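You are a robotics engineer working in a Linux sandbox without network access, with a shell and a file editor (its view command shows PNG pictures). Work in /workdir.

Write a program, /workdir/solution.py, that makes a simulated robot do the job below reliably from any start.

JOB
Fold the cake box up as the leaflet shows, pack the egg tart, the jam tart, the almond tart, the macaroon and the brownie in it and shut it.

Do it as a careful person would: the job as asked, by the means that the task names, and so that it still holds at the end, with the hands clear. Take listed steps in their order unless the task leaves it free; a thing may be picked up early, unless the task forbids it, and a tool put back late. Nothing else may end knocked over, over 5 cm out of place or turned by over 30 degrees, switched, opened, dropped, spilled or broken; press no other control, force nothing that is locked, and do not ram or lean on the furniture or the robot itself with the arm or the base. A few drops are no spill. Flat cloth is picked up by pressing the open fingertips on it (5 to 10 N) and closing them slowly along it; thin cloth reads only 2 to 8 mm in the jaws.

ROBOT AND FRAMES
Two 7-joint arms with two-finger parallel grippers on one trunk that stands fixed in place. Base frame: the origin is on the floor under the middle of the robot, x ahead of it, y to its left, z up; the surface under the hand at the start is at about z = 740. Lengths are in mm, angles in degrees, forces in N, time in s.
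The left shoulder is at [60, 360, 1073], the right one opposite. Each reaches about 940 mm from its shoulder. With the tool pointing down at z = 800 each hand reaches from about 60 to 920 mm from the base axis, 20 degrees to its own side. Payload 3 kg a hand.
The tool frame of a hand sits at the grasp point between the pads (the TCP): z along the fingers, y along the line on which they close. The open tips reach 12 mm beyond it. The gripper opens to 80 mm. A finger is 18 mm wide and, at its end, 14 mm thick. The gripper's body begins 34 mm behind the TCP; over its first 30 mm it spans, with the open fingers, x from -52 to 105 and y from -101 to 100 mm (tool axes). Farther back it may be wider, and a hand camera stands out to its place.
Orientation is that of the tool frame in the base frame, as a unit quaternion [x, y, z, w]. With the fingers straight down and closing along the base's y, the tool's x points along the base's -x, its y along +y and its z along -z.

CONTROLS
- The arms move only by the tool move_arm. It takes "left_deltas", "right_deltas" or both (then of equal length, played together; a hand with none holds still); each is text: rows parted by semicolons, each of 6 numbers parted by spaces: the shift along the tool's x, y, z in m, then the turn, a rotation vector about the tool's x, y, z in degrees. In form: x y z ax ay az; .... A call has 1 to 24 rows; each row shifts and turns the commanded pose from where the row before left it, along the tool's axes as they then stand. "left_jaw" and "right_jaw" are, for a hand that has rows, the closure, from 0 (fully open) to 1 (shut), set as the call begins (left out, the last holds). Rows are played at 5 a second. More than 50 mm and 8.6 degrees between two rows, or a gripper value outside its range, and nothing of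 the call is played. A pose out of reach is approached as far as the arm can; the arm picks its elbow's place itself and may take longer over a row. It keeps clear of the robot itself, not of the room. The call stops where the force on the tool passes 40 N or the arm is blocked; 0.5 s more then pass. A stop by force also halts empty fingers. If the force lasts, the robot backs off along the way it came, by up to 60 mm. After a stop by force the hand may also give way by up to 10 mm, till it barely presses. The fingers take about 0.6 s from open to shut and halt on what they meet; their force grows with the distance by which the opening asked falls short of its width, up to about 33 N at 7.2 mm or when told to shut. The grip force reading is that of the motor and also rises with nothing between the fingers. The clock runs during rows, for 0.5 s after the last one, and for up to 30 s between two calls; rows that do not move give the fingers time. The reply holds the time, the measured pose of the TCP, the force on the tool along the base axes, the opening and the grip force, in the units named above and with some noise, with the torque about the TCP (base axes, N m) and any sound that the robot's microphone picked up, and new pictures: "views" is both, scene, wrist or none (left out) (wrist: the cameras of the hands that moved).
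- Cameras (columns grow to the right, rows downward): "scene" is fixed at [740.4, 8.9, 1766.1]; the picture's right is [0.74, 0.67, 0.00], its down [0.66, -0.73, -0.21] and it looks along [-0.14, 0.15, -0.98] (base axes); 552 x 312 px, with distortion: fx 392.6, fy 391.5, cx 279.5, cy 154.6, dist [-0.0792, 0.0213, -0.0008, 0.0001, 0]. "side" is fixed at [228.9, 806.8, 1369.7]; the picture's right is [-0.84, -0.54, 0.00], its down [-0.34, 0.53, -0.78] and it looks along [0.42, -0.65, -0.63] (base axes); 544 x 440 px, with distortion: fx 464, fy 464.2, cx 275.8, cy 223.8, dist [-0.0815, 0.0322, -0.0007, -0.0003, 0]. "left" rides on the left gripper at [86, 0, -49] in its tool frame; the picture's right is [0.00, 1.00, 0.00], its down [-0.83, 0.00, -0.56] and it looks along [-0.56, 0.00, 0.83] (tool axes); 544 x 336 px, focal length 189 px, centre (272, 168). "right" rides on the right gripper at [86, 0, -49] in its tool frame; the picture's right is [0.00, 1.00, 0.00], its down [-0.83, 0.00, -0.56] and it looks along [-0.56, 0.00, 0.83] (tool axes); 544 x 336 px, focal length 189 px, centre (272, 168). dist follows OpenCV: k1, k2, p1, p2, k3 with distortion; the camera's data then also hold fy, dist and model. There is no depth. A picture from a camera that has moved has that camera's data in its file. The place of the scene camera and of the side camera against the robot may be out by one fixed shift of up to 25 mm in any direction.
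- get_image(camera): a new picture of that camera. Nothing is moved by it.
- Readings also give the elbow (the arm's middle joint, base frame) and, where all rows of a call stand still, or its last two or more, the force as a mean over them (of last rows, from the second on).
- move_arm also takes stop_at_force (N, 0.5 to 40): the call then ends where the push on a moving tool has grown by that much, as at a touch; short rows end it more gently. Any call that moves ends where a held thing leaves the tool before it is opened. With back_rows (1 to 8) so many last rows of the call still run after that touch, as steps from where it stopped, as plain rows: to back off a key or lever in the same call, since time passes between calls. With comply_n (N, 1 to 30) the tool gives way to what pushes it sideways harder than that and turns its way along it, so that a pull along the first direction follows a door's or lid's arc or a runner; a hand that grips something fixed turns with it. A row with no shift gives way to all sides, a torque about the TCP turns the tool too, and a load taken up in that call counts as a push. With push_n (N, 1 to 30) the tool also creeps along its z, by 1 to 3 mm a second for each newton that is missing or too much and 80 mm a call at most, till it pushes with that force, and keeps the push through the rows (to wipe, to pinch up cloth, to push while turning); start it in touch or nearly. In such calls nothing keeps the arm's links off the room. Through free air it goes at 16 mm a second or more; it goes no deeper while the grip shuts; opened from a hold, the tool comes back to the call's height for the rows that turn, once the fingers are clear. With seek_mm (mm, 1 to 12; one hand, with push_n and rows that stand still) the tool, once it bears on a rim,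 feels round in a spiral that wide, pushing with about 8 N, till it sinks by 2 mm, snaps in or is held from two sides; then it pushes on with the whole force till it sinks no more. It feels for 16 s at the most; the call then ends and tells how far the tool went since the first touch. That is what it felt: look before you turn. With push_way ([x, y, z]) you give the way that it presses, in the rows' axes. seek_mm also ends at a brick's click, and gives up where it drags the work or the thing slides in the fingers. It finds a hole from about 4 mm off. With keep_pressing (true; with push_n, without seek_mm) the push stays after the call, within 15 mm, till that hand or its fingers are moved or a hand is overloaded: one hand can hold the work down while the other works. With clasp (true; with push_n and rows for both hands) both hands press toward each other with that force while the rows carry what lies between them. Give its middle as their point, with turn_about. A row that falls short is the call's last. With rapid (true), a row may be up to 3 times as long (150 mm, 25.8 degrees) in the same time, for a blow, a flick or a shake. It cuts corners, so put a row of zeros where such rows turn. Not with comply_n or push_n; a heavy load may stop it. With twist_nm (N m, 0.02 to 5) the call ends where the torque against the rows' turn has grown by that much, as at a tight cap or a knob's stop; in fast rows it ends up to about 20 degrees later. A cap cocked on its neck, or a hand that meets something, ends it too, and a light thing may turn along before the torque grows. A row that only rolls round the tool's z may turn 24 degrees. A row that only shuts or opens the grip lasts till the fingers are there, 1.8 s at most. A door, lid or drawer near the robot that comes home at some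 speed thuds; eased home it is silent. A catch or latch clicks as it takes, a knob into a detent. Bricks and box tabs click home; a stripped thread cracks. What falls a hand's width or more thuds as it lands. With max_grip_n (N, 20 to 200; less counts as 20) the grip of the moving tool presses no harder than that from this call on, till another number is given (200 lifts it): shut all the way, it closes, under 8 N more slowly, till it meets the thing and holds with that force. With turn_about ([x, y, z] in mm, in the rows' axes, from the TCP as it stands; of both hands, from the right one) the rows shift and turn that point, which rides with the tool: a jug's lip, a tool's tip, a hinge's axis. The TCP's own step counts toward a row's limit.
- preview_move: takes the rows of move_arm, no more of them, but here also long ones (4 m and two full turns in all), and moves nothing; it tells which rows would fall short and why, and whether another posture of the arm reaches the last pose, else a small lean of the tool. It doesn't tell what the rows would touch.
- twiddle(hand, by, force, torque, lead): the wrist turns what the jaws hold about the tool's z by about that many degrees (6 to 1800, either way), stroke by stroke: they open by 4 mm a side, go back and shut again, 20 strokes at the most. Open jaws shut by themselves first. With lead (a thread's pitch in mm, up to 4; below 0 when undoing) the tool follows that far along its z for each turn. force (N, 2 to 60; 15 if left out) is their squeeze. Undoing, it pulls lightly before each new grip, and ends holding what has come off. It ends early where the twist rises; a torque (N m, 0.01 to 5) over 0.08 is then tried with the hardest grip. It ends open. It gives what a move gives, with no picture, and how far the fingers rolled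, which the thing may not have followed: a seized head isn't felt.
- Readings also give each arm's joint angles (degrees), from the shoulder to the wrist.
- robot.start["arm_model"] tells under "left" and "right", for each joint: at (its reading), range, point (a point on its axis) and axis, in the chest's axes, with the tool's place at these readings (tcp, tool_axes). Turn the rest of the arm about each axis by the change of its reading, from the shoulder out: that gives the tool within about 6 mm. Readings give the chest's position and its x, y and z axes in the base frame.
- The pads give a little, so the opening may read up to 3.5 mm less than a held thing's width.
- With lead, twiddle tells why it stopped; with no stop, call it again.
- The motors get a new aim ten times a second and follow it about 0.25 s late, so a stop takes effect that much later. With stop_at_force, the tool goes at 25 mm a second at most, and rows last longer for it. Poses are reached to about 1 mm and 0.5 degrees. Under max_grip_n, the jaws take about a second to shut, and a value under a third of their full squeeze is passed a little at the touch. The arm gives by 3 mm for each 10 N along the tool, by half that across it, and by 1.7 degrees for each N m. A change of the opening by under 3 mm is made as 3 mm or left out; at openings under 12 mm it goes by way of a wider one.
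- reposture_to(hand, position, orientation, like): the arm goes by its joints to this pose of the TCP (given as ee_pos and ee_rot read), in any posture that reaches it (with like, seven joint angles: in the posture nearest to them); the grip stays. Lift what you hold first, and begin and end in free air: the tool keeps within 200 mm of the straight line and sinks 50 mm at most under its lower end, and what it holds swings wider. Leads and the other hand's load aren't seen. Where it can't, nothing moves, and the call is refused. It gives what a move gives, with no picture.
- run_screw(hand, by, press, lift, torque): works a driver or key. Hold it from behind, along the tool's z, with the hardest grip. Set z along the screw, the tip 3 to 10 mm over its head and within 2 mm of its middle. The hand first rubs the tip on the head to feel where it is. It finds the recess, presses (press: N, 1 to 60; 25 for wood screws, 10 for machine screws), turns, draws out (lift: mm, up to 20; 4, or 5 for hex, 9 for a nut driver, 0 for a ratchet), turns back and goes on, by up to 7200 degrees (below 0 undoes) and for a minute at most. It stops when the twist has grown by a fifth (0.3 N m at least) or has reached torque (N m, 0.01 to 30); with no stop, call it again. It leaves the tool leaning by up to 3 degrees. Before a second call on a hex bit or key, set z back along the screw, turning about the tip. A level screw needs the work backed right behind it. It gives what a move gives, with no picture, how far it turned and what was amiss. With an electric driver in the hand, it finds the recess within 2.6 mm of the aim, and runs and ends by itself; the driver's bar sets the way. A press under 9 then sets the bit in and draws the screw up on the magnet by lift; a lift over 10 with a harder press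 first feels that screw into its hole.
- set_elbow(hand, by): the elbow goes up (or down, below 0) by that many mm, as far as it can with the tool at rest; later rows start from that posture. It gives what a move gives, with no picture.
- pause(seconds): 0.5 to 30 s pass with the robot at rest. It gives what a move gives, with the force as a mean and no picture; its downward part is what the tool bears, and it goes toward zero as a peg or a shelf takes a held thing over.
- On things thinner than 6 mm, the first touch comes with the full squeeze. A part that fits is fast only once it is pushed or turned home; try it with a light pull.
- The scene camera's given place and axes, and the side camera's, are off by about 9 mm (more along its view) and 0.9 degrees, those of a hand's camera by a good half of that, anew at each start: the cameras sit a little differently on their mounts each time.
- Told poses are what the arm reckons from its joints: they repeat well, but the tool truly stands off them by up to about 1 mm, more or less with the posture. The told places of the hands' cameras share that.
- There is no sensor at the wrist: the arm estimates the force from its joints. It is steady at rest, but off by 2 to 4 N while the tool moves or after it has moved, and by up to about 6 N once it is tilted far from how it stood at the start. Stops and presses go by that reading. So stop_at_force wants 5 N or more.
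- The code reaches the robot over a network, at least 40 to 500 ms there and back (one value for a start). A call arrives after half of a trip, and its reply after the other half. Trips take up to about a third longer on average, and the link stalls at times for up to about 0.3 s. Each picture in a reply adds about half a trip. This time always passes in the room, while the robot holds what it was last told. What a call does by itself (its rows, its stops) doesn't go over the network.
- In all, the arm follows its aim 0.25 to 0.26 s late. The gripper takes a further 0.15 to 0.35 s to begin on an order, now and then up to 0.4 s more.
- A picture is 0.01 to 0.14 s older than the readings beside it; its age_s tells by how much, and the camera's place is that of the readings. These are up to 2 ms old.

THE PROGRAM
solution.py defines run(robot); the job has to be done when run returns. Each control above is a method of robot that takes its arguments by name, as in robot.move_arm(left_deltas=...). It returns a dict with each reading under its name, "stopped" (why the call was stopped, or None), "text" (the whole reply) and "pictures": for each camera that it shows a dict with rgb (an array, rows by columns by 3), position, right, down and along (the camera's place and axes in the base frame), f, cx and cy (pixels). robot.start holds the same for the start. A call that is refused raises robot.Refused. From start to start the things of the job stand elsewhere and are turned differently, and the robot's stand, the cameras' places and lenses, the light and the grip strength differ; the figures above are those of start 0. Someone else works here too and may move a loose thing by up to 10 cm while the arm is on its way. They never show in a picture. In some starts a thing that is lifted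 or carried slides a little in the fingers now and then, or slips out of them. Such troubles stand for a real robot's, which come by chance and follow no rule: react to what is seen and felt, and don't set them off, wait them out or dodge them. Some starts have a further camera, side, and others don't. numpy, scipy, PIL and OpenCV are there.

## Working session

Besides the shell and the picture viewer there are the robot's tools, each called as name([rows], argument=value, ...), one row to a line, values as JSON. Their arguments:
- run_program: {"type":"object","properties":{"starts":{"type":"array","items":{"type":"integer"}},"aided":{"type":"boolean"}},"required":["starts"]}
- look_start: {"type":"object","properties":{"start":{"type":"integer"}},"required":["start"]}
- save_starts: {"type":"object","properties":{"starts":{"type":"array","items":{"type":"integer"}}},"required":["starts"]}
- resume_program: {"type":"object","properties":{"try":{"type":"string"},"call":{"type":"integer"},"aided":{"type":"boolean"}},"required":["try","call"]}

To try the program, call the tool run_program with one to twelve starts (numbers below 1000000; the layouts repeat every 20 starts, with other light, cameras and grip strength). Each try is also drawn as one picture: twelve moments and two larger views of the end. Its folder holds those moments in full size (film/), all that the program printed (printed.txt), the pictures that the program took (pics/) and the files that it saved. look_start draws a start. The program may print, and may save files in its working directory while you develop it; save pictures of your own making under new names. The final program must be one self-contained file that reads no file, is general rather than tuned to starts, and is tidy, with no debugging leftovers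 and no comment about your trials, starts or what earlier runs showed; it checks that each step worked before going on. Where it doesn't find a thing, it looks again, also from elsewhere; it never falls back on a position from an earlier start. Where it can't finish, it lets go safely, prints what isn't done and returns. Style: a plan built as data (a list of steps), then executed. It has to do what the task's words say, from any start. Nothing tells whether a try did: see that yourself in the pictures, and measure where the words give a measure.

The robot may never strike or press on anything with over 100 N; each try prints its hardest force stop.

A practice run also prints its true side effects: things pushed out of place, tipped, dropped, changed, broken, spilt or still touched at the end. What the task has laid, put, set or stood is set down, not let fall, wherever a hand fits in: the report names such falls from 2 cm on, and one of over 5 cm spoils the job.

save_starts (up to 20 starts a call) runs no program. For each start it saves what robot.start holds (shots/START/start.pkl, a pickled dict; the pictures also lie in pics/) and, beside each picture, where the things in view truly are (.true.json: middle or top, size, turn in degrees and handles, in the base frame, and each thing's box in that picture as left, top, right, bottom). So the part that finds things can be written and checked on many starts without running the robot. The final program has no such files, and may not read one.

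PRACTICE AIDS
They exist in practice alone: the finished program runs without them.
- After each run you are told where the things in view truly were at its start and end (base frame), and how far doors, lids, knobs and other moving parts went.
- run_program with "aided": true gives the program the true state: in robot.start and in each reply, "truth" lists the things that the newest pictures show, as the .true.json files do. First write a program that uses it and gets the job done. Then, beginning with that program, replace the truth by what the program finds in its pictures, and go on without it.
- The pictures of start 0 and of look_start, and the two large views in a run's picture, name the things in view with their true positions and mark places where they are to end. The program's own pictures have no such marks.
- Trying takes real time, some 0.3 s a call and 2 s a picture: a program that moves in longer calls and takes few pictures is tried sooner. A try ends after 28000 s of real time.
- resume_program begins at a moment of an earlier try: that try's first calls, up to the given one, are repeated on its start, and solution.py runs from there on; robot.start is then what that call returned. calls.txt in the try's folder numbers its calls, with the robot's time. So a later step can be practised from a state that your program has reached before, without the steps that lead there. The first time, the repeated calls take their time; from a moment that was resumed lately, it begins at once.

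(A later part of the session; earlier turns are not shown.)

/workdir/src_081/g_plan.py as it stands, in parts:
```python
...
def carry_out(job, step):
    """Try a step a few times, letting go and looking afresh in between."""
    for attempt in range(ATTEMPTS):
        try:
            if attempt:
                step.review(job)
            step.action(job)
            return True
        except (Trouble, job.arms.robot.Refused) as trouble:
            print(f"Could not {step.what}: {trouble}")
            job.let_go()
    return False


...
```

```bash
cd /workdir && sed -n 430,860p src/f_job.py
```

```text
        self.look_at(name)
        if self.box[name] <= 42:
            raise Trouble("the right side is not up")

    def move_to_work(self):
        place = self.place(WORK_GAP)
        self.park("left")
        self.pinch("right", -1, -20)
        self.slide("right", *place)
        self.unpinch("right")
        self.park("right")
        self.look_at_sides()
        self.check_place(place)

    def check_place(self, place):
        if np.linalg.norm(frame_of(self.box).p[:2] - place[:2]) > 15:
            raise Trouble("the box did not come along")

    def set_side_upright(self, name):
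        """The right hand holds the opposite wall, the left one pushes this one over."""
        side = -1 if "left" in name else 1

        def bend(top):
            self.park("left")
            self.pinch("right", -side, -58, lean=25)
            self.heave("right", -7)
            start = self.box[name] - 14
            self.travel("left", shifted(at_side(side, start), 35 * Z), opening=0)
            self.go("left", at_side(side, start), step=12)
            sweep = (*np.arange(start, top, 6), top, top)
            self.go("left", *(at_side(side, angle) for angle in sweep))
            self.go("left", *(at_side(side, angle) for angle in np.linspace(top, 78, 9)[1:]),
                    *(shifted(at_side(side, 78), z * Z) for z in (12, 35, 65)))
            self.unpinch("right")
            self.park("right")
            self.look_at_sides()
        self.settle(name, bend)

    # ------------------------------------------------------------ the ears and the front

    def fold_ear(self, name):
        """One hand holds the side wall, the other sweeps the ear round."""
        side, end = -1 if "left" in name else 1, -1 if "front" in name else 1
        worker, holder = ("right", "left") if end < 0 else ("left", "right")

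        def bend(top):
            self.park(worker)
            self.pinch(holder, side, 70 if end < 0 else -58)
            self.heave(holder, -3)
            start = self.box[name] - 35
            self.travel(worker, shifted(at_ear(side, end, start, gap=8), 30 * Z), opening=0)
            self.go(worker, at_ear(side, end, start, gap=8), step=15)
            sweep = (*np.arange(start, top, 10), top, top)
            self.go(worker, *(at_ear(side, end, angle) for angle in sweep))
            self.go(worker, *(at_ear(side, end, angle) for angle in np.linspace(top, 100, 6)[1:]),
                    *(shifted(at_ear(side, end, 100), z * Z) for z in (10, 25, 50, 75)))
            if worker == "right":
                self.park("right")
            self.unpinch(holder)
            self.park("right")
            self.look_at(name)
        self.settle(name, bend)

    def raise_front(self):
        """Raise the front wall and roll its top and the inner wall over, without locking them."""
        x, R = -62, attitude(Y, -Y, 45)
        self.park("right")
        self.pinch("left", -1, 35, lean=30)
        self.slide("left", *self.place(FRONT_GAP)[:2])
        self.set_posture("right", tips_at(vec(x, -218, 54), R), roll=85)
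        self.heave("left", 65)
        self.travel("right", tips_at(vec(x, -218, 54), R), opening=0)
        self.go("right", tips_at(vec(x, -203, 30), R), tips_at(vec(x, -182, 19), R), step=8)
        self.heave("left", -6)
        hinge = FRONT_HINGE + x * X
        self.go("right", *(under_panel(-1, hinge, angle, 80, min(37 + 0.4 * angle, 50))
                           for angle in np.arange(20, 89, 4)))
        top = vec(x, -89, 50)
        for first, last in ((90, 185), (185, 205), (205, 225)):
            self.go("right", *(under_panel(-1, top + 0.2 * (angle - 90) * X, angle, 36,
                                           np.interp(angle, (90, 220), (50, 35)))
                               for angle in np.arange(first, last + 1, 5)))
            if self.arms.push("right") > 15:
                break
        self.go("right", *(under_panel(-1, top + 22 * X, angle, 40, 45)
                           for angle in np.linspace(last - 15, 100, 8)))
        self.go("right", shifted(self.at("right"), vec(0, -70, 30)), step=15)
        self.park("right")
        self.unpinch("left")
        view = self.look_at_front()
        if front_lies_flat(self.box, view):
            raise Trouble("the front wall is not up")

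    def look_at_front(self):
        """The front's white panels are hard to tell apart, but the slots show if it is locked."""
        self.locked = False
        self.box.update(SPRUNG)
        view = self.look(unsure=FRONT + EARS[:2])
        if not slots_open(self.box, view):
            self.locked = True
            self.box.update(LOCKED)
        return view

    def move_to_pastries(self):
        place = self.place(PACK_GAP)
        self.park("right", 235 + self.box["y"] - place[1])
        self.pinch("left", -1, 35)
        self.slide("left", *place)
        self.unpinch("left")
        self.look_at_front()
        self.check_place(place)

    def lock_front(self):
        """Press the inner wall down and squeeze it against the front wall: the tabs click in."""
        self.park("right")
        # Held upright, the side wall stops the front wall before it can lever the ears inward.
        self.pinch("left", -1, 62, lean=30)
        self.heave("left", -6)
        y, z = on_inner_wall(*ROLL[0])
        self.travel("right", astride_front(y - 16, z + 50, 54), opening=54)
        self.go("right", astride_front(y - 16, z + 4, 54), step=15)
        self.go("right", *(astride_front(*on_inner_wall(*key), 54) for key in ROLL), step=5)
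        for dip in (22, 35, 47, 58, 68, 78):
            y, z = -84.8 + 39.5 * cos(dip - 2), 49.5 - 39.5 * sin(dip - 2)
            self.go("right", astride_front(y, z, y + 93.5), opening=y + 93.5, step=3)
        self.go("right", *[astride_front(-83, 12, 8)] * 3, opening=0)
        for _ in range(4):
            # The tabs scrape over the base: rocking the hand eases them along.
            if self.arms.opening("right") > 12.5:
                self.go("right", astride_front(-94, 15, 0), step=2)
                self.go("right", astride_front(-88.3, 10, 0), step=2)
        for depth in (6, 9, 12):
            # The palm presses on the wall's top while the jaws move the tabs over their slots.
            home = self.pressed("right", astride_front(-88.3, 7, 0), depth)
            self.go("right", self.at("right"), self.at("right"), opening=16)
            self.go("right", home, step=3)
            self.go("right", home, home, home, home, opening=0)
            if self.arms.clicks >= 2:
                break
        self.go("right", home, home, opening=30)
        self.go("right", astride_front(-88.3, 12, 0), astride_front(-88.3, 70, 0), step=15)
        self.park("right")
        self.unpinch("left")
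        self.look_at_front()
        if not self.locked or self.arms.clicks < 2:
            raise Trouble("the tabs are not in their slots")

    # ------------------------------------------------------------ the back wall and the lid

    def hold_tray(self):
        if self.pinching.get("right", 0) > PINCH_HEIGHT + 4:
            self.unpinch("right")
        if "right" not in self.pinching:
            self.park("left")
            self.pinch("right", -1, -25)
            self.heave("right", -5)

    def raise_back(self, name):
        """Lift the tray, set it down with the lid on the left fingers, and sweep the lid up."""
        if self.box[name] > 20:
            return
        self.hold_tray()
        entry = tips_at(vec(-50, 341, 9), attitude(-Y, Y, 50))
        self.travel("left", shifted(entry, vec(0, 42, 30)), opening=0)
        self.heave("right", 54)
        self.go("left", shifted(entry, vec(0, 25, 5)), entry, step=9)
        self.heave("right", -6)
        self.go("left", *lid_sweep(-50, [
            (2, 4, 195, 50), (18, 33, 192, 55), (28, 66, 188, 62), (28, 92, 175, 70),
            (32, 97, 110, 70), (42, 102, 60, 68), (56, 108, 32, 62), (72, 118, 14, 55),
            (84, 120, 0, 50), (91, 100, -6, 50), (70, 100, 10, 60), (45, 90, 60, 70),
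            (35, 75, 170, 70), (20, 35, 235, 60)]))
        self.go("left", shifted(self.at("left"), 110 * Z))
        self.box.update({name: 36.0, "lid": 22.0})
        self.look_at(name)
        if self.box[name] < 15:
            raise Trouble("the back wall is not up")

    def hook_lid_flap(self, name, top):
        """Hook a wing or the flap while the lid is in the air, then fold it with the lid pinned."""
        fold = FOLDS[name]
        rim = fold.hinge - fold.length * fold.inward
        roll = 11 if name == "left lid wing" else 0  # the wrist cannot lean far toward the robot
        under = hook(fold, rim + 8 * fold.inward + 22 * Z, roll - 25)
        way, foot = [shifted(under, -22 * fold.inward)], fold.hinge + 26 * fold.inward
        wall, elevation = self.box["back wall"], self.box["back wall"] + self.box["lid"]
        lying = inside_lid(foot, wall, elevation)[2] < 42
        if not lying:
            low = np.degrees(np.arcsin(35 / (foot - BACK_HINGE)[1]))
            way = [shifted(way[0], inside_lid(foot, *stage) - inside_lid(foot, low, low))
                   for stage in np.linspace((wall + 9, elevation + 17), (low, low), 11)]
        start = shifted(way[0], 60 * Z)
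        if roll:
            start = Pose(start.p, attitude(fold.camera))
            self.set_posture("left", start)
        self.travel("left", start, opening=80)
        if lying:
            self.heave("right", 0)
            grip = self.at("right")
            self.go("right", shifted(swung(grip, rim, Y, roll), 40 * Z), step=6, swivel=2)
        self.go("left", *way, step=12)
        self.go("left", under, step=5)
        if lying:
            self.set_down("right", grip)
            self.heave("right", -5)
        self.lift_hooked("left", fold, top)

    def fold_lid_flap(self, name):
        def bend(top):
            self.hold_tray()
            if self.box[name] < 45:
                self.hook_lid_flap(name, top)
            else:
                self.bend_further(name, top)
            self.box.update({"back wall": 2.0, "lid": 4.0, name: SPRING_BACK * top})
            self.look_at(name)
        self.settle(name, bend)

    def inspect_tray(self):
        self.park("left")
        self.release("right")
        self.park("right")
        self.look(-20)
        self.park("left")

    # ------------------------------------------------------------ the pastries

    def over(self, foot, camera, height):
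        """The right hand above a pastry; it leans a little where the arm is stretched."""
        back = (SHOULDER["right"] - foot) * (1, 1, 0)
        lean = np.clip((np.linalg.norm(back) - 778) / 3.2, 0, 15)
        return Pose(foot + (GRIP_HEIGHT + height) * Z, attitude(heading(camera), unit(back), lean))

    def from_middle(self, point):
        """How far the point is from the tray's middle, toward the nearest wall."""
        return np.abs(self.in_box_frame(Pose(point, np.eye(3))).p[:2]).max()

    def spot(self, name, views, around, span):
        """The pastry in these views, standing on the board, on the table or in the box."""
        seen = find_pastries(self.box, views[0], [name], around, span).get(name)
        if not seen:
            return None
        foot, shape = frame_of(seen).p, outline(name)
        sight = foot + PASTRIES[name].height * Z - views[0].camera(seen).p
        levels = (TABLE + 2 * HALF_CARD,) if self.from_middle(foot) < 80 else (BOARD, TABLE)
        options = [{**seen, **dict(zip("xyz", foot + sight * (level - foot[2]) / sight[2]))}
                   for level in levels]
        for pastry in options:
            fit(pastry, views, shape, {"x": 5, "y": 5, "yaw": 5}, (3, 3, 2))
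        scores = [agreement(pastry, views, shape) for pastry in options]
        return options[-1] if scores[-1] > scores[0] + 0.07 else options[0]

    def slot_of(self, name):
        p, R = frame_of(self.box)
        return p + R @ vec(*PASTRIES[name].slot[:2], 2 * HALF_CARD)

    def in_slot(self, name, pastry):
        return pastry and np.linalg.norm(frame_of(pastry).p - self.slot_of(name)) < 11

    def find_again(self, name):
        """Look for the pastry where it was last seen, in the box, on the way and on the board."""
        last, slot, board = self.pastries[name], self.slot_of(name), self.board
        for around, x, y, z, camera, span in (
                (last, 0, 0, 100, 200, 110), (last, 0, 0, 200, 250, 200),
                (slot, 0, 0, 110, 200, 110), (slot, 0, -40, 150, 250, 110),
                ((board + slot) / 2, 0, 0, 200, 180, 200),
                (board, -70, 90, 220, 180, 240), (board, -40, -90, 220, 180, 240)):
            self.travel("right", self.in_box_frame(self.over(around + vec(x, y, 0), camera, z)))
            view = self.arms.view("right")
            found = find_pastries(self.box, view, self.pastries, around, span, self.packed.values())
            self.pastries.update({each: frame_of(pastry).p for each, pastry in found.items()})
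            pastry = name in found and self.spot(name, [view], self.pastries[name], 9)
            if pastry:
                return pastry
        raise Trouble(f"the {name} is not to be seen")

    def grasp_heading(self, name, pastry):
        """The heading of the camera at which the fingers have the most room."""
        reach, slot = PASTRIES[name].width / 2 + 13, PASTRIES[name].slot[2] + self.box["yaw"]
        others = [foot for other, foot in {**self.pastries, **self.packed}.items() if other != name]

        def merit(camera):
            fingers = frame_of(pastry).p + np.outer((1, -1), heading(camera + 90)) * reach
            gaps = [np.linalg.norm(finger - foot) for finger in fingers for foot in others]
            gaps += [30 + abs(self.from_middle(finger) - 86.5) for finger in fingers]
            return min(*gaps, 52) - 0.03 * abs(camera - slot)
        if name == "brownie":
            return max((180 + wrap(pastry["yaw"], 90) + turns for turns in (0, 90)), key=merit)
        return max(np.arange(130, 310, 10), key=merit)

    def glance(self, name):
        return between_fingers(self.box, self.arms.view("right"), name)

    def check_held(self, name, *earlier):
        """Between the fingers, a pastry that is still held looks as it did in the same light."""
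        seen = self.glance(name)
        if min(difference(each, seen) for each in earlier) > 0.3:
            self.taken_from = None
            raise Trouble(f"the {name} is not in the fingers")

    def hover(self, name, foot, camera):
        """Come over the pastry from the side; the two pictures tell what it stands on."""
        aside = heading(camera + 90)
        aside *= np.copysign(70, aside @ (SHOULDER["right"] - foot))
        self.arms.move("right", [self.over(foot + aside, camera, 65)],
                       opening=PASTRIES[name].width + 12)
        from_aside = self.arms.view("right")
        self.arms.move("right", [self.over(foot, camera, height) for height in (55, 42)])
        return self.spot(name, [self.arms.view("right"), from_aside], foot, 45)

    def pick(self, name, pastry):
        for _ in range(4):
            foot, camera = frame_of(pastry).p, self.grasp_heading(name, pastry)
            pastry = self.hover(name, foot, camera) or self.find_again(name)
            self.pastries[name] = frame_of(pastry).p
            if np.linalg.norm(self.pastries[name] - foot) < 6:
                break
        else:
            raise Trouble(f"the {name} does not stay in one place")
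        foot = self.pastries[name]
        if name == "brownie":
            camera += wrap(pastry["yaw"] - camera, 90)
        self.arms.move("right", [self.over(foot, camera, height) for height in (30, 0)], step=10)
        self.arms.move("right", [self.over(foot, camera, 0)] * 4, opening=PASTRIES[name].grip)
        self.taken_from = self.at("right")
        gripped = self.glance(name)
        self.arms.move("right", [self.over(foot, camera, height) for height in (3, 8, 16, 24)])
        self.check_held(name, gripped)
        return gripped

    def put_in_slot(self, name, gripped):
        width, (x, y, camera) = PASTRIES[name].width, PASTRIES[name].slot
        down = Pose(vec(x, y, 2 * HALF_CARD + GRIP_HEIGHT + 1), attitude(heading(camera)))
        self.go("right", at_height(self.at("right"), 84), step=10)
        self.go("right", at_height(down, 84), step=20, swivel=6)
        carried = self.glance(name)
        self.go("right", shifted(down, 35 * Z), step=9)
        self.check_held(name, gripped, carried)
        self.go("right", down, step=9)
        self.go("right", down, down, opening=width + 3)
        self.taken_from = None
        self.go("right", *(shifted(down, z * Z) for z in (8, 18, 30, 55, 90)))

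    def pack(self, name):
        pastry = self.find_again(name)
        if not self.in_slot(name, pastry):
            self.put_in_slot(name, self.pick(name, pastry))
            pastry = self.spot(name, [self.arms.view("right")], self.slot_of(name), 30)
        if not self.in_slot(name, pastry):
            raise Trouble(f"the {name} does not stand in its place")
        del self.pastries[name]
        self.packed[name] = frame_of(pastry).p

    # ------------------------------------------------------------ shutting

    def prop_lid(self):
        """Tip the tray about its front edge and set it down with the lid on the left fingers."""
        self.pinch("right", -1, -25, lean=8)
        grip, entry = self.at("right"), tips_at(vec(SWING_X, 290, 42), attitude(-Y, Y, 70))
        self.travel("left", shifted(entry, vec(0, 56, 6)), opening=0)
        self.go("right", swung(grip, vec(0, -93, 0), X, 10.5), step=3, swivel=2)
        self.go("left", entry, step=9)
        self.set_down("right", grip)
        if self.pinching["right"] > PINCH_HEIGHT + 5:
            raise Trouble("the tray slid in the fingers")
        self.unpinch("right")

    def swing_lid(self):
        """Swing the lid over and get astride its hinge; the right hand pins the front wall."""
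        self.prop_lid()
        R = attitude(Y, -Y, 65)  # lying this low, the hand is out of the flap's way
        pin = tips_at(vec(SWING_X, -88.5, 51.5) + 9 * R[:, 0], R)
        self.set_posture("right", pin, roll=95)
        self.travel("right", shifted(pin, 8 * Z), opening=60)
        self.bear_down("right", self.pressed("right", pin, 8))
        if self.arms.push("right") < 9:
            raise Trouble("the front wall is not under the fingers")
        self.go("left", *lid_sweep(SWING_X, LATER_SWING if "lid" in self.bent else FIRST_SWING))
        self.bent["lid"] = 65
        self.go("left", astride_back(13, 51.5, 22))
        self.go("left", *[astride_back(13, 51.5, 22)] * 4, opening=80)
        self.go("left", astride_back(9, 42, 30), astride_back(0, 40, 31), step=3, swivel=2)
        self.go("right", shifted(pin, 3 * Z), step=4)
        self.go("right", drawn_back(self.at("right"), 70), step=20)
        self.park("right")

    def tuck_flap(self):
        """Push the flap back and lower the lid until the flap's edge is behind the front wall."""
        self.go("right", at_flap(-170, 70), opening=0)
        self.go("right", at_flap(-112, 78))
        self.go("right", at_flap(-100, 78), at_flap(-76, 66), step=4)
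        self.go("left", astride_back(0, 40, 18), swivel=1)
        self.go("right", at_flap(-90, 67), step=4)
        self.go("right", at_flap(-170, 90))

    def shut(self):
        """One left finger brings the lid down and presses it home; the other one backs the tray."""
        elevation = self.box["back wall"] + self.box["lid"]
        if elevation < 120:
            self.swing_lid()
        else:
            self.travel("left", astride_back(13, 120, 24), opening=80)
            self.go("left", astride_back(13, 40, 24), step=8)
        self.go("left", astride_back(0, 40, 24), step=3, swivel=2)
        if elevation < 168:
            self.tuck_flap()
        self.go("left", astride_back(0, 40, 6), swivel=1, touch=16)
        self.go("left", *(drawn_back(self.at("left"), z) for z in (2, 5, 10, 20, 35, 60)))
        self.measure_lid()
        if self.box["back wall"] + self.box["lid"] < 177:
            raise Trouble("the lid is not shut")

    def measure_lid(self, find_tray=False):
        """The left hand keeps high, for the lid may have sprung up."""
        self.park("right", 330)
        self.go("left", at_height(self.at("left"), 270))
        views = [self.picture("left", -45, y, 270) for y in (55, -55)]
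        elevation = lid_elevation(self.box, views)
        self.box.update({"back wall": min(elevation, 88), "lid": max(elevation - 88, 0)})
        try:
            if find_tray:
                self.look(-85, unsure=LID)
        finally:
            self.go("left", at_height(self.at("left"), 270), Pose(vec(0, 235, 270), attitude(-X)))
            self.park("left")


def mount_errors(hand):
    return dict(zip(MOUNT[hand], (8, 8, 8, 1, 1, 1)))
```

```bash
cd /workdir && cat src/b_model.py src/c_scene.py
```

```text
# ---------------------------------------------------------------- the box as hinged panels

HALF_CARD = 1.5


def mirrored(outline):
    flipped = [(-x, y) for x, y in outline]
    return flipped[1::-1] + flipped[:1:-1]


SIDE = [(86.5, 88.2), (86.5, -88.2), (134.5, -88.2), (134.5, 88.2)]
FRONT_EAR = [(132.5, -88.2), (90, -88.2), (90, -147.8), (122.5, -147.8), (132.5, -128)]
BACK_EAR = [(90, 88.2), (132.5, 88.2), (132.5, 123.5), (122.5, 143.4), (90, 143.4)]
WING = [(82.1, 306), (82.1, 146), (90, 147.5), (99.3, 154), (106.3, 162), (114.6, 175),
        (122.1, 190.5), (122.1, 290)]

# name: (parent, convex outline on the flat blank, counter-clockwise, beginning with the hinge)
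PANELS = {
    "base": (None, [(-86.5, -91.6), (86.5, -91.6), (86.5, 91.7), (-86.5, 91.7)]),
    "left side": ("base", mirrored(SIDE)),
    "right side": ("base", SIDE),
    "left front ear": ("left side", mirrored(FRONT_EAR)),
    "right front ear": ("right side", FRONT_EAR),
    "left back ear": ("left side", mirrored(BACK_EAR)),
    "right back ear": ("right side", BACK_EAR),
    "front wall": ("base", [(88, -91.6), (-88, -91.6), (-88, -139.5), (88, -139.5)]),
    "wall top": ("front wall", [(84, -139.5), (-84, -139.5), (-84, -146.3), (84, -146.3)]),
    "inner wall": ("wall top", [(83.6, -146.3), (-83.6, -146.3), (-80.8, -192.3), (80.8, -192.3)]),
    "back wall": ("base", [(-86.2, 91.7), (86.2, 91.7), (86.2, 139.7), (-86.2, 139.7)]),
    "lid": ("back wall", [(-82.1, 139.7), (82.1, 139.7), (82.1, 312), (-82.1, 312)]),
    "left lid wing": ("lid", mirrored(WING)),
    "right lid wing": ("lid", WING),
    "lid flap": ("lid", [(-77.7, 312), (77.7, 312), (65.9, 352.1), (-65.9, 352.1)]),
}
HINGES = list(PANELS)[1:]
SIDES = ["right side", "left side"]
EARS = ["left front ear", "right front ear", "right back ear", "left back ear"]
FRONT = ["front wall", "wall top", "inner wall"]
LID = ["back wall", "lid", "left lid wing", "right lid wing", "lid flap"]


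class Panel:
    """A panel's outline as half-planes and as a row of sample points."""

    def __init__(self, name):
        self.parent, outline = PANELS[name]
        corners = np.c_[np.array(outline, float), np.zeros(len(outline))]
        sides = np.roll(corners, -1, axis=0) - corners
        self.pivot, self.axis = corners[0], unit(sides[0])
        self.normals = unit(np.cross(sides, Z))
        self.offsets = np.sum(self.normals * corners, axis=1)
        counts = (np.linalg.norm(sides, axis=1) // 5).astype(int)
        index = np.repeat(np.arange(len(corners)), counts)
        share = np.concatenate([(np.arange(n) + 1) / (n + 1) for n in counts])
        self.points = corners[index] + share[:, None] * sides[index]
        self.outward = self.normals[index]
        self.cut = np.full(len(index), self.parent is not None) & (index > 0)
        for parent, other in PANELS.values():
            if parent == name:
                a, b = vec(*other[0], 0), vec(*other[1], 0)
                self.cut &= np.linalg.norm(np.cross(self.points - a, unit(b - a)), axis=1) > 0.5


MODEL = {name: Panel(name) for name in PANELS}


def frame_of(state):
    return Pose(vec(state["x"], state["y"], state["z"]), turn(Z, state["yaw"]))


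def panel_frames(state):
    """For each panel, the pose that takes points of the flat blank to the base frame."""
    frame = frame_of(state)
    frames = {"base": Pose(frame.p + HALF_CARD * Z, frame.R)}
    for name in HINGES:
        panel = MODEL[name]
        p, R = frames[panel.parent]
        fold = turn(panel.axis, state[name])
        frames[name] = Pose(p + R @ (panel.pivot - fold @ panel.pivot), R @ fold)
    return frames


def first_card(frames, eye, points, skip):
    """How far the sight line to each point runs before it meets card; the point lies at 1."""
    nearest = np.full(len(points), np.inf)
    for name, (p, R) in frames.items():
        if name != skip:
            start, way = (eye - p) @ R, (points - eye) @ R
            reach = -start[2] / np.where(np.abs(way[:, 2]) < 1e-9, 1e-9, way[:, 2])
            spot = start + reach[:, None] * way
            inside = np.all(spot @ MODEL[name].normals.T < MODEL[name].offsets + 1, axis=1)
            nearest = np.where(inside & (reach > 0), np.minimum(nearest, reach), nearest)
    return nearest


# ---------------------------------------------------------------- pictures

MOUNT = {hand: [f"{hand} camera {i}" for i in range(6)] for hand in ("left", "right")}


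def lookup(image, pixels):
    flat = pixels.reshape(-1, 2).astype(np.float32)
    padded = np.resize(flat, (len(flat) // 1000 + 1, 1000, 2))
    values = cv2.remap(image, padded, None, cv2.INTER_LINEAR, borderMode=cv2.BORDER_REPLICATE)
    values = values.reshape(-1, *image.shape[2:])[:len(flat)]
    return values.reshape(pixels.shape[:-1] + image.shape[2:])


class View:
    """A hand camera's picture. The state holds the correction of the camera's mount."""

    def __init__(self, hand, picture, tool, opening):
        self.hand, self.tool, self.opening = hand, tool, opening
        self.rgb = np.asarray(picture["rgb"], np.float32)
        self.pale = self.rgb @ np.float32([0, 0.25, 0.75]) + 12
        self.golden = np.maximum(self.rgb @ np.float32([0.7, 0.5, -0.9]), 0) + 25
        self.dark = 4000 / (self.rgb @ np.float32([0.6, 0.4, 0]) + 12)
        self.told = Pose(vec(*picture["position"]),
                         np.array([picture[k] for k in ("right", "down", "along")], float).T)
        self.focal, self.centre = picture["f"], vec(picture["cx"], picture["cy"]) - 0.5

    def camera(self, state):
        mount = vec(*(state[key] for key in MOUNT[self.hand]))
        return Pose(self.told.p + self.told.R @ mount[:3],
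                    self.told.R @ cv2.Rodrigues(np.radians(mount[3:]))[0])

    def project(self, state, points):
        p, R = self.camera(state)
        local = (points - p) @ R
        return local[..., :2] / np.maximum(local[..., 2:], 1) * self.focal + self.centre

    def shows(self, state, points):
        """Which points fall into the picture and are not behind the hand's own fingers."""
        u, v = np.moveaxis(self.project(state, points), -1, 0)
        rows, columns = self.pale.shape
        seen = (u > 5) & (u < columns - 6) & (v > 5) & (v < rows - 24)
        eye = (self.camera(state).p - self.tool.p) @ self.tool.R
        way = (points - self.tool.p) @ self.tool.R - eye
        for level in (-11, 11):
            reach = (level - eye[0]) / np.minimum(way[..., 0], -1e-6)
            aside = np.abs(eye[1] + reach * way[..., 1]) - self.opening / 2
            depth = eye[2] + reach * way[..., 2]
            seen &= ~((reach < 1) & (depth < 17) & (aside > -5) & (aside < 32))
        return seen


# A shape is a function of a state and a view. It gives the points at which an image of that view
# should fall along the normals; locate tells where these points lie for another state.
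Edges = namedtuple("Edges", "image locate pixels normals")


def edges_in(state, view, image, locate, along, across):
    points = locate(state)
    pixels = view.project(state, points)
    normals = unit(view.project(state, points + along) - pixels)[:, ::-1] * (1, -1)
    side = np.sum(normals * (view.project(state, points + across) - pixels), axis=1)
    return Edges(image, locate, pixels, normals * np.sign(side)[:, None])


def card(names, outline_only=False):
    """The shape of these panels: their outline against the table, and their brown cut edges."""
    def shape(state, view):
        frames, eye = panel_frames(state), view.camera(state).p
        flats, alongs, acrosses = {}, [], []
        for name in names:
            panel, (p, R) = MODEL[name], frames[name]
            face = np.repeat([1.0, -1.0], len(panel.points))[:, None]
            flat = np.tile(panel.points, (2, 1)) + face * HALF_CARD * Z
            points, outward = p + flat @ R.T, np.tile(panel.outward, (2, 1)) @ R.T
            along, sight = np.cross(R[:, 2], outward), unit(points - eye)
            facing = -np.sum(sight * face * R[:, 2], axis=1)
            cut_in_view = np.tile(panel.cut, 2) & (np.sum(sight * outward, axis=1) < -0.35)
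            across = unit(np.cross(along, sight))
            darker = np.where(cut_in_view[:, None], -face * R[:, 2], outward)
            across *= np.sign(np.sum(across * darker, axis=1))[:, None]
            probes = np.concatenate([points + k * across for k in (0, 2.5, 5, -3)])
            here, near, far, behind = first_card(frames, eye, probes, name).reshape(4, -1)
            keep = (facing > 0.12) & np.isinf(near) & np.isinf(far)
            if not outline_only:
                keep |= cut_in_view & ((facing > 0.08) | np.isfinite(behind))
            keep &= (here > 0.985) & view.shows(state, points)
            flats[name] = flat[keep]
            alongs.append(along[keep])
            acrosses.append(across[keep])

        def locate(trial):
            moved = panel_frames(trial)
            return np.vstack([moved[name].p + flats[name] @ moved[name].R.T for name in names])
        return edges_in(state, view, view.pale, locate, np.vstack(alongs), np.vstack(acrosses))
    return shape


def rigid_edges(state, view, image, points, outward):
    """The level edges of a rigid thing, given in its own frame."""
    p, R = frame_of(state)
    keep = view.shows(state, p + points @ R.T)

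    def locate(trial):
        return frame_of(trial).p + points[keep] @ frame_of(trial).R.T
    across = outward[keep] @ R.T
    return edges_in(state, view, image, locate, np.cross(Z, across), across)


def find_steps(edges, span):
    """Along each normal: the offset of the likeliest fall in the image, and its relative size."""
    offsets = np.arange(-span - 1.5, span + 1.51, 0.5)
    spots = edges.pixels[:, None] + offsets[None, :, None] * edges.normals[:, None]
    tangent = (edges.normals[:, ::-1] * (1, -1))[:, None]
    profile = sum(lookup(edges.image, spots + k * tangent) for k in np.linspace(-3.5, 3.5, 6))
    fall, level = profile[:, :-4] - profile[:, 4:], profile[:, :-4] + profile[:, 4:]
    offsets = offsets[2:-2]
    peak = (fall[:, 1:-1] >= fall[:, :-2]) & (fall[:, 1:-1] > fall[:, 2:])
    merit = (2 * fall / level)[:, 1:-1] * peak
    best = 1 + np.argmax(merit * np.exp(-0.5 * (offsets[1:-1] / span) ** 2), axis=1)
    rows = np.arange(len(spots))
    a, b, c = (fall[rows, best + k] for k in (-1, 0, 1))
    shift = np.clip(0.5 * (a - c) / np.minimum(a - 2 * b + c, -1e-6), -0.5, 0.5)
    return offsets[best] + 0.5 * shift, merit[rows, best - 1]


def search_place(state, view, shape, span, yaw_span):
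    """Shift and turn the thing in the state to where its edges best match the picture."""
    edges = shape(state, view)
    slope = np.dstack(np.gradient(cv2.GaussianBlur(np.log(edges.image), (0, 0), 3))[::-1])
    centre, best = frame_of(state).p, (-np.inf, 0, 0, 0)
    stride = 1 + len(edges.pixels) // 160
    points, normals = edges.locate(state)[::stride] - centre, edges.normals[::stride]
    grid = np.arange(-span, span + 1, 6.0)
    shifts = np.stack(np.meshgrid(grid, grid, [0.0]), axis=-1).reshape(-1, 1, 3)
    for yaw in np.arange(-yaw_span, yaw_span + 1, 2.5):
        moved = centre + points @ turn(Z, yaw).T + shifts
        turned = normals @ turn(Z, yaw)[:2, :2]
        fall = -np.sum(lookup(slope, view.project(state, moved)) * turned, axis=-1)
        merit = np.sum(np.clip(fall, -0.012, 0.035) * view.shows(state, moved), axis=1)
        best = max(best, (merit.max(), *shifts[merit.argmax(), 0, :2], yaw))
    for key, change in zip(("x", "y", "yaw"), best[1:]):
        state[key] += change


def search_values(state, views, shape, ranges, span=1.5):
    """Set these entries of the state to the values at which the shape best matches."""
    def merit(values):
        trial, total = {**state, **dict(zip(ranges, values))}, 0
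        for view in views:
            offset, size = find_steps(shape(trial, view), span)
            total += np.sum(np.minimum(size, 0.4) * np.exp(-(offset / span) ** 2) - 0.08)
        return total
    state.update(zip(ranges, max(product(*ranges.values()), key=merit)))


def fit(state, views, shape, free, spans=(8, 4, 2, 2)):
    """Refine the free entries of the state (name: expected error) on the shape's edges."""
    keys, spread = list(free), vec(*free.values())
    prior = vec(*(state[key] for key in keys))
    for span in spans:
        edges = [shape(state, view) for view in views]
        offset, size = np.hstack([find_steps(each, span) for each in edges])

        def misses(values):
            trial = {**state, **dict(zip(keys, values))}
            moves = [(view.project(trial, each.locate(trial)) - each.pixels) * each.normals
                     for view, each in zip(views, edges)]
            return np.vstack(moves).sum(axis=1) - offset

        values = vec(*(state[key] for key in keys))
        miss, trust = misses(values), np.clip((size - 0.04) / 0.12, 0, 1)
        jacobian = np.array([misses(values + d) - miss for d in 0.01 * np.eye(len(keys))]).T / 0.01
        step = np.zeros(len(keys))
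        for scale in span * vec(1, 0.6, 0.4, 0.3, 0.25, 0.25):
            weight = trust / (1 + ((miss + jacobian @ step) / scale) ** 2) ** 2
            step = -np.linalg.solve(jacobian.T * weight @ jacobian + np.diag(spread ** -2),
                                    jacobian.T * weight @ miss + (values - prior) / spread ** 2)
        state.update(zip(keys, values + step))


def agreement(state, views, shape, least=20):
    """The share of the shape's expected edge points that the pictures show."""
    offset, size = np.hstack([find_steps(shape(state, view), 2) for view in views])
    return np.sum((np.abs(offset) < 1.3) & (size > 0.06)) / max(len(size), least)


# ---------------------------------------------------------------- the table, the slots, the lid

def table_edge(state, view):
    along = np.arange(-300.0, 301, 8)[:, None] * Y
    return rigid_edges(state, view, view.golden, along, np.tile(-X, (len(along), 1)))


def find_table_edge(state, views):
    """The base x of the table's near edge."""
    edge = {**state, "yaw": 0.0}
    ranges = {"x": np.arange(250, state["x"] - 60, 5.0), "yaw": (-4, -2, 0, 2, 4)}
    search_values(edge, views, table_edge, ranges, span=5)
    fit(edge, views, table_edge, {"x": 10, "yaw": 2})
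    if agreement(edge, views, table_edge) < 0.6:
        raise Trouble("the table's edge is not to be seen")
    return edge["x"]


def front_lies_flat(state, view):
    flat, front = {**state, **dict.fromkeys(FRONT, 0.0)}, card(FRONT, outline_only=True)
    fit(flat, [view], front, {"x": 2, "y": 2, "front wall": 4}, (5, 3, 2))
    return agreement(flat, [view], front) > 0.6


def slots_open(state, view):
    """Whether the view shows the base's two slots as dark bars, with no tabs in them."""
    p, R = frame_of(state)
    grid = np.stack(np.meshgrid(np.arange(36, 61, 3.0), np.arange(-90, -69, 1.0), [3.0]), axis=-1)
    patches = [view.project(state, p + grid * (side, 1, 1) @ R.T) for side in (-1, 1)]
    profiles = [lookup(view.pale, patch).mean(axis=(1, 2)) for patch in patches]
    return any(profile[:10].min() < 0.7 * profile[-4:].mean() for profile in profiles)


def lid_elevation(state, views):
    """The lid's angle at which its print looks alike in two views; 0 if it is not over the box."""
    flat = np.stack(np.meshgrid(np.arange(-66, 67, 1.5), np.arange(160, 300, 1.5), -HALF_CARD), -1)

    def match(elevation):
        p, R = panel_frames({**state, "back wall": 88, "lid": elevation - 88})["lid"]
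        points = p + flat[:, :, 0] @ R.T
        patches = [lookup(view.pale, view.project(state, points)) for view in views]
        details = [cv2.GaussianBlur(each, (0, 0), 1.2) - cv2.GaussianBlur(each, (0, 0), 5)
                   for each in patches]
        return np.corrcoef([each.ravel() for each in details])[0, 1]
    best = max(np.arange(120.0, 186), key=match)
    return best if match(best) > 0.4 else 0.0


# ---------------------------------------------------------------- the pastries

# A tint is log(red / green) and log(red / blue); a pastry has one at its middle and one around it.
# The slot is its place in the box, with a heading of the hand that leaves the fingers room.
Pastry = namedtuple("Pastry", "width height grip tints slot")
PASTRIES = {
    "egg tart": Pastry(55, 21, 49.5, ((0.27, 1.25), (0.3, 1.3)), (-42, 9, 160)),
    "jam tart": Pastry(55, 21, 49.5, ((1.2, 1.25), (1.15, 1.25)), (41, 8, 203)),
    "almond tart": Pastry(55, 21, 49.5, ((0.14, 0.45), (0.42, 1.15)), (0, 53, 270)),
    "macaroon": Pastry(45, 18, 43, ((0.17, 0.62), (0.18, 0.65)), (-33, -46, 240)),
    "brownie": Pastry(42, 22, 39.5, ((0.27, 0.42), (0.27, 0.42)), (33, -46, 270)),
}
BOARD = TABLE + 10
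GRIP_HEIGHT = 22  # the TCP above the foot of a gripped pastry
CIRCLE = np.array([heading(angle) for angle in range(0, 360, 10)])


def outline(name):
    """The shape of a pastry whose foot is in the state: its rim, or the brownie's silhouette."""
    width, height = PASTRIES[name][:2]

    def rim(state, view):
        return rigid_edges(state, view, view.golden, width / 2 * CIRCLE + height * Z, CIRCLE)

    def block(state, view):
        p, R = frame_of(state)
        outward = np.repeat(CIRCLE[::9], 9, axis=0)
        along = np.tile(np.linspace(-15, 15, 9), 4)[:, None] * np.cross(Z, outward)
        far_side = outward @ R.T @ (view.camera(state).p - p) < width / 2
        points = (width / 2 - 1) * outward + along + np.outer(np.where(far_side, height - 1, 1), Z)
        return rigid_edges(state, view, view.dark, points, outward)
    return block if name == "brownie" else rim


def ring(state, view, image, centres, radius):
    return lookup(image, view.project(state, centres[:, None] + radius * CIRCLE[::2]))


def colour_match(state, view, name, feet):
    """How well the colours above each foot point suit the pastry, from 0 to 1.

    Glare can make one tart look like another, so the other tarts' colours count by half.
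    """
    width, height = PASTRIES[name][:2]
    logs, tops = np.log(view.rgb + 10), feet + height * Z
    rings = [ring(state, view, logs[..., :1] - logs[..., 1:], tops, share * width)
             for share in (0.15, 0.35)]

    def suits(tints):
        misses = [(seen - tint) / (0.12 + 0.25 * tint[0], 0.2 + 0.2 * tint[1])
                  for seen, tint in zip(rings, tints)]
        chances = np.exp(-0.5 * np.sum(np.square(misses), axis=-1))
        return np.sqrt(chances.mean(axis=-1).prod(axis=0))
    match = np.max([suits(each.tints) * (1 if other == name else 0.5)
                    for other, each in PASTRIES.items() if each.width == width], axis=0)
    if name == "brownie":
        darkness = np.median(ring(state, view, view.dark, tops, 0.25 * width), axis=1)
        match *= np.clip(np.log(darkness / np.median(view.dark)) / 0.3 - 0.4, 0, 1)
    return match


def likeness(state, view, name, feet):
    """The colour match, weighed by how well a thing of that size stands out all round."""
    width, height = PASTRIES[name][:2]
    image, shares, level = ((view.dark, (0.4, 0.9), height / 2) if name == "brownie"
                            else (view.golden, (0.45, 0.48, 0.6), height))
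    centres = feet + level * Z
    *inside, outside = (ring(state, view, image, centres, share * width) for share in shares)
    contrast = np.log(np.max(inside, axis=0) / outside)
    contrast = np.clip(np.percentile(contrast, 25, axis=1) / 0.2, 0, 1)
    return contrast * colour_match(state, view, name, feet)


def between_fingers(state, view, name):
    """The log colours that the view shows where the top of the gripped pastry would be."""
    width, height = PASTRIES[name][:2]
    disc = np.linspace(0.1, 0.47, 7)[:, None, None] * width * CIRCLE
    top = view.tool.p + (height - GRIP_HEIGHT) * Z + disc.reshape(-1, 3) @ view.tool.R.T
    return np.log(lookup(cv2.GaussianBlur(view.rgb, (0, 0), 1.5), view.project(state, top)) + 15)


def difference(before, after):
    """How unlike two sets of log colours are, allowing for a change of exposure."""
    change = after - before
    change -= np.clip(np.median(change), -0.25, 0.25)
    return np.median(np.linalg.norm(change, axis=1))


def candidates(state, view, name, around, span):
    """The likeliest places of the pastry within span of the point around, as scores and states."""
    grid = np.arange(-span, span + 1, 3.0)
    feet = around + np.stack(np.meshgrid(grid, grid, [0.0]), axis=-1).reshape(-1, 3)
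    feet = feet[view.shows(state, feet + 20 * Z)]
    merit, shape, found = likeness(state, view, name, feet), outline(name), []
    while len(found) < 4 and np.max(merit, initial=0) > 0.2:
        foot = feet[merit.argmax()]
        pastry = {**state, "x": foot[0], "y": foot[1], "z": foot[2], "yaw": 0.0}
        if name == "brownie":
            near = np.arange(-9, 10, 4.5)
            search_values(pastry, [view], shape, {"x": foot[0] + near, "y": foot[1] + near,
                                                  "yaw": np.arange(0, 90, 11.25)}, span=4)
        fit(pastry, [view], shape, {"x": 8, "y": 8, "z": 1, "yaw": 10}, (6, 4, 3, 2))
        suits = likeness(state, view, name, frame_of(pastry).p[None])[0]
        found.append((suits * agreement(pastry, [view], shape) ** 2, pastry))
        merit[np.linalg.norm(feet - foot, axis=1) < 25] = 0
    return found


def find_pastries(state, view, names, around, span, taken=()):
    """Those of the named pastries that the view shows, as states; no two share a place."""
    options = [[(0.17, None), *candidates(state, view, name, around, span)] for name in names]
    choices = sorted(product(*options), key=lambda each: -np.prod([score for score, _ in each]))
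    for choice in choices:
        found = {name: pastry for name, (_, pastry) in zip(names, choice) if pastry}
        feet = [vec(pastry["x"], pastry["y"], pastry["z"]) for pastry in found.values()]
        pairs = (*combinations(feet, 2), *product(feet, taken))
        if all(np.linalg.norm(a - b) > 46 for a, b in pairs):
            return found
```

```bash
cd /workdir && cat src/e_poses.py; cat sm
```

```text
# ---------------------------------------------------------------- hand poses in the box frame

# A flap is folded with the hand as a fork: the inner finger stands on the parent panel and pins it,
# the outer one hooks under the flap and drives it over as the jaws close and the wrist leans in.
# Card springs back by about two fifths, so each crease is bent past where it is to rest.
Fold = namedtuple("Fold", "hinge inward length camera stand leans")
NEAR_LEANS = ((20, -2), (25, -2), (35, 2), (45, 6), (58, 12), (70, 16), (80, 20), (90, 23),
              (100, 26), (110, 28), (130, 26), (138, 24))
FAR_LEANS = ((20, -2), (25, -2), (35, 2), (45, 6), (58, 11), (70, 15), (80, 17), (108, 19))
WIDE_LEANS = ((30, -2), (45, 2), (60, 7), (75, 13), (90, 19), (105, 23), (115, 24), (130, 24),
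              (150, 20), (160, 14.7), (170, 7.8), (178, 1.8))
FOLDS = {
    "left side": Fold(vec(-86.5, -60, 0), X, 48, -Y, 41, NEAR_LEANS),
    "right side": Fold(vec(86.5, 55, 0), -X, 48, Y, 41, FAR_LEANS),
    "left lid wing": Fold(vec(-82.1, 240, 0), X, 40, Y, 50, WIDE_LEANS),
    "right lid wing": Fold(vec(82.1, 240, 0), -X, 40, -Y, 50, WIDE_LEANS),
    "lid flap": Fold(vec(20, 312, 0), -Y, 40, -X, 50, WIDE_LEANS),
}
FRONT_HINGE, BACK_HINGE = vec(0, -91.6, HALF_CARD), vec(0, 91.7, HALF_CARD)
WALL, PINCH_HEIGHT, CLEAR_HEIGHT, SWING_X = 48.0, 41.0, 115.0, -12.0


def fork_setting(fold, angle):
    """The lean and the opening at which the outer finger holds the flap at this angle."""
    lean = np.interp(angle, *zip(*fold.leans))
    heel, slope = FINGER * (lean > 0), angle - lean
    stand = fold.stand + heel
    rise = PAD * (slope < 90) + stand * sin(lean) + HALF_CARD * (cos(lean) + cos(slope))
    contact = min(fold.length, rise / sin(slope))
    span = stand * cos(lean) + contact * cos(slope) + HALF_CARD * (sin(slope) - sin(lean))
    return lean, span - heel


def fork(fold, lean, opening):
    """The inner finger standing on the parent panel."""
    heel = FINGER * (lean > 0)
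    across = cos(lean) * fold.inward - sin(lean) * Z
    foot = fold.hinge + (fold.stand + heel) * fold.inward + 2 * HALF_CARD * Z
    return tips_at(foot - (opening / 2 + heel) * across, attitude(fold.camera, fold.inward, lean))


def hook(fold, corner, lean):
    """The open hand with the upper corner of its outer pad at this point."""
    R = attitude(fold.camera, fold.inward, lean)
    return tips_at(corner + 40 * (cos(lean) * fold.inward - sin(lean) * Z) + PAD * R[:, 2], R)


def at_side(side, angle):
    """The shut left fingers on the outer face of a side wall that stands at this angle."""
    along, outward = vec(side * cos(angle), 0, sin(angle)), vec(side * sin(angle), 0, -cos(angle))
    reach = vec(WALL if angle < 90 else 39, 0, 39)  # a wall that leans out is met at its edge
    contact = vec(86.5 * side, 25, HALF_CARD) + reach * along + HALF_CARD * outward
    return tips_at(contact + vec(FINGER * side, 0, 9 * sin(22)), attitude(Y, Y, 22))


def at_ear(side, end, angle, gap=0):
    """Shut fingers on the outer face of an ear that stands at this angle."""
    along = vec(-side * sin(angle), end * cos(angle), 0)
    outward = vec(side * cos(angle), end * sin(angle), 0)
    offset = HALF_CARD + gap + np.abs(outward) @ (16, 9, 0)
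    R = attitude(end * Y, end * Y, np.interp(angle, (0, 150), (10, 25)))
    return tips_at(vec(86.5 * side, 88.2 * end, 30) + 36 * along + offset * outward, R)


def under_panel(end, pivot, elevation, reach, lean):
    """Shut fingers, leaning out, on the outer face of a panel at the front (-1) or back (1)."""
    R = attitude(-end * Y, end * Y, lean)
    along = vec(0, end * cos(elevation), sin(elevation))
    outward = vec(0, end * sin(elevation), -cos(elevation))
    return tips_at(pivot + reach * along + (HALF_CARD + 9 * abs(outward @ R[:, 0])) * outward, R)


def lid_hinge(wall):
    return BACK_HINGE + WALL * vec(0, cos(wall), sin(wall))


def lid_sweep(x, keys):
    """Poses on the lid's outer face; a key is the back wall's angle, the lid's elevation,
    the distance from the lid's hinge and the hand's lean."""
    def pose(wall, elevation, reach, lean):
        return under_panel(1, lid_hinge(wall) + x * X, elevation, reach, lean)
    poses = [pose(*keys[0])]
    for a, b in zip(keys, keys[1:]):
        count = 2 + int(np.linalg.norm(pose(*a).p - pose(*b).p) / 12)
        poses += [pose(*key) for key in np.linspace(a, b, count + 1)[1:]]
    return poses


def inside_lid(point, wall, elevation):
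    """Where the middle of a fingertip is that rests on this point of the lid's inner face."""
    along, inward = vec(0, cos(elevation), sin(elevation)), vec(0, -sin(elevation), cos(elevation))
    return (lid_hinge(wall) + point[0] * X + (point[1] - BACK_HINGE[1] - WALL) * along
            + (HALF_CARD + 9 * sin(elevation)) * inward)


def astride_front(inner_y, z, opening):
    """The jaws astride the front wall, with the inner pad's lower edge at this place."""
    return tips_at(vec(0, inner_y - opening / 2, z), attitude(X))


def astride_back(gap, z, lean):
    """The open jaws over the lid's hinge: one fingertip is on the lid, the other one at this
    height and this far behind the back wall."""
    corner = vec(SWING_X, BACK_HINGE[1] + HALF_CARD + gap, z)
    return tips_at(corner - 40 * vec(0, cos(lean), -sin(lean)), attitude(-X, Y, lean))


def at_flap(y, z):
    """Shut fingers with their leading corner at this place, to push the lid's flap back."""
    R = attitude(-Y, -Y, 30)
    return tips_at(vec(0, y, z) + 9 * R[:, 0], R)


def on_inner_wall(wall, elevation, reach):
    """The y and z of the inner pad as it bears on the inner wall, this far from its hinge."""
    def along(angle):
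        return vec(0, -cos(angle), sin(angle))
    point = (FRONT_HINGE + WALL * along(wall) + 6.8 * along(elevation - 15)
             + reach * along(elevation) + HALF_CARD * along(elevation - 90))
    return point[1] - FINGER * np.clip((190 - elevation) / 20, 0, 1), point[2]

#!/bin/bash
# sm RUN : one-line-per-event summary of all starts of a run
for d in /workdir/runs/$1_start*; do echo "== $(basename $d): $(grep -c . $d/log.txt) lines, last $(grep '^STEP' $d/log.txt | tail -1 | cut -c1-60)"; awk '/^STEP/{s=$2} /PRINT|LID elev|REFUSED/{print "  s" s, substr($0,1,170)} /STOP/ && !/held thing/{i=index($0,"STOP"); print "  s" s, $1,$3,$4, substr($0,i,70)}' $d/log.txt; done
```

```bash
cd /workdir && sed -i 's|print(f"Could not {step.what}: {trouble}")|print(f"Attempt {attempt + 1} to {step.what} failed: {trouble}")|' src/g_plan.py && ./build final && wc -l solution.py && grep -n -i "truth\|open(\|pickle\|debug\|hook\.py\|trial" solution.py; awk 'length>100' solution.py; python3 -m pyflakes solution.py 2>&1 | head; tail -25 solution.py; cp -r src src_final
```

```text
1665 solution.py
239:        def locate(trial):
240:            moved = panel_frames(trial)
251:    def locate(trial):
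252:        return frame_of(trial).p + points[keep] @ frame_of(trial).R.T
296:        trial, total = {**state, **dict(zip(ranges, values))}, 0
298:            offset, size = find_steps(shape(trial, view), span)
313:            trial = {**state, **dict(zip(keys, values))}
314:            moves = [(view.project(trial, each.locate(trial)) - each.pixels) * each.normals
359:def slots_open(state, view):
1280:        if not slots_open(self.box, view):
python3.13: No module named pyflakes
]
ATTEMPTS = 4


def carry_out(job, step):
    """Try a step a few times, letting go and looking afresh in between."""
    for attempt in range(ATTEMPTS):
        try:
            if attempt:
                step.review(job)
            step.action(job)
            return True
        except (Trouble, job.arms.robot.Refused) as trouble:
            print(f"Attempt {attempt + 1} to {step.what} failed: {trouble}")
            job.let_go()
    return False


def run(robot):
    job = Job(robot)
    for number, step in enumerate(PLAN):
        if not carry_out(job, step):
            print("Not done:", "; ".join(each.what for each in PLAN[number:]))
            return
    print("The box is folded, packed and shut.")
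```

```bash
cd /workdir && grep -c "guess" solution.py; sed -i 's/\btrial\b/guess/g' src/b_model.py && ./build final && rm -rf src_final && cp -r src src_final && diff <(cat src_081/[a-g]_*.py) solution.py; md5sum solution.py
```

```text
0
239,240c239,240
<         def locate(trial):
<             moved = panel_frames(trial)
---
>         def locate(guess):
>             moved = panel_frames(guess)
251,252c251,252
<     def locate(trial):
<         return frame_of(trial).p + points[keep] @ frame_of(trial).R.T
---
>     def locate(guess):
>         return frame_of(guess).p + points[keep] @ frame_of(guess).R.T
296c296
<         trial, total = {**state, **dict(zip(ranges, values))}, 0
---
>         guess, total = {**state, **dict(zip(ranges, values))}, 0
298c298
<             offset, size = find_steps(shape(trial, view), span)
---
>             offset, size = find_steps(shape(guess, view), span)
313,314c313,314
<             trial = {**state, **dict(zip(keys, values))}
<             moves = [(view.project(trial, each.locate(trial)) - each.pixels) * each.normals
---
>             guess = {**state, **dict(zip(keys, values))}
>             moves = [(view.project(guess, each.locate(guess)) - each.pixels) * each.normals
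1654c1654
<             print(f"Could not {step.what}: {trouble}")
---
>             print(f"Attempt {attempt + 1} to {step.what} failed: {trouble}")
d3eb74aa5fa67ac5d98142195f377cea  solution.py
```

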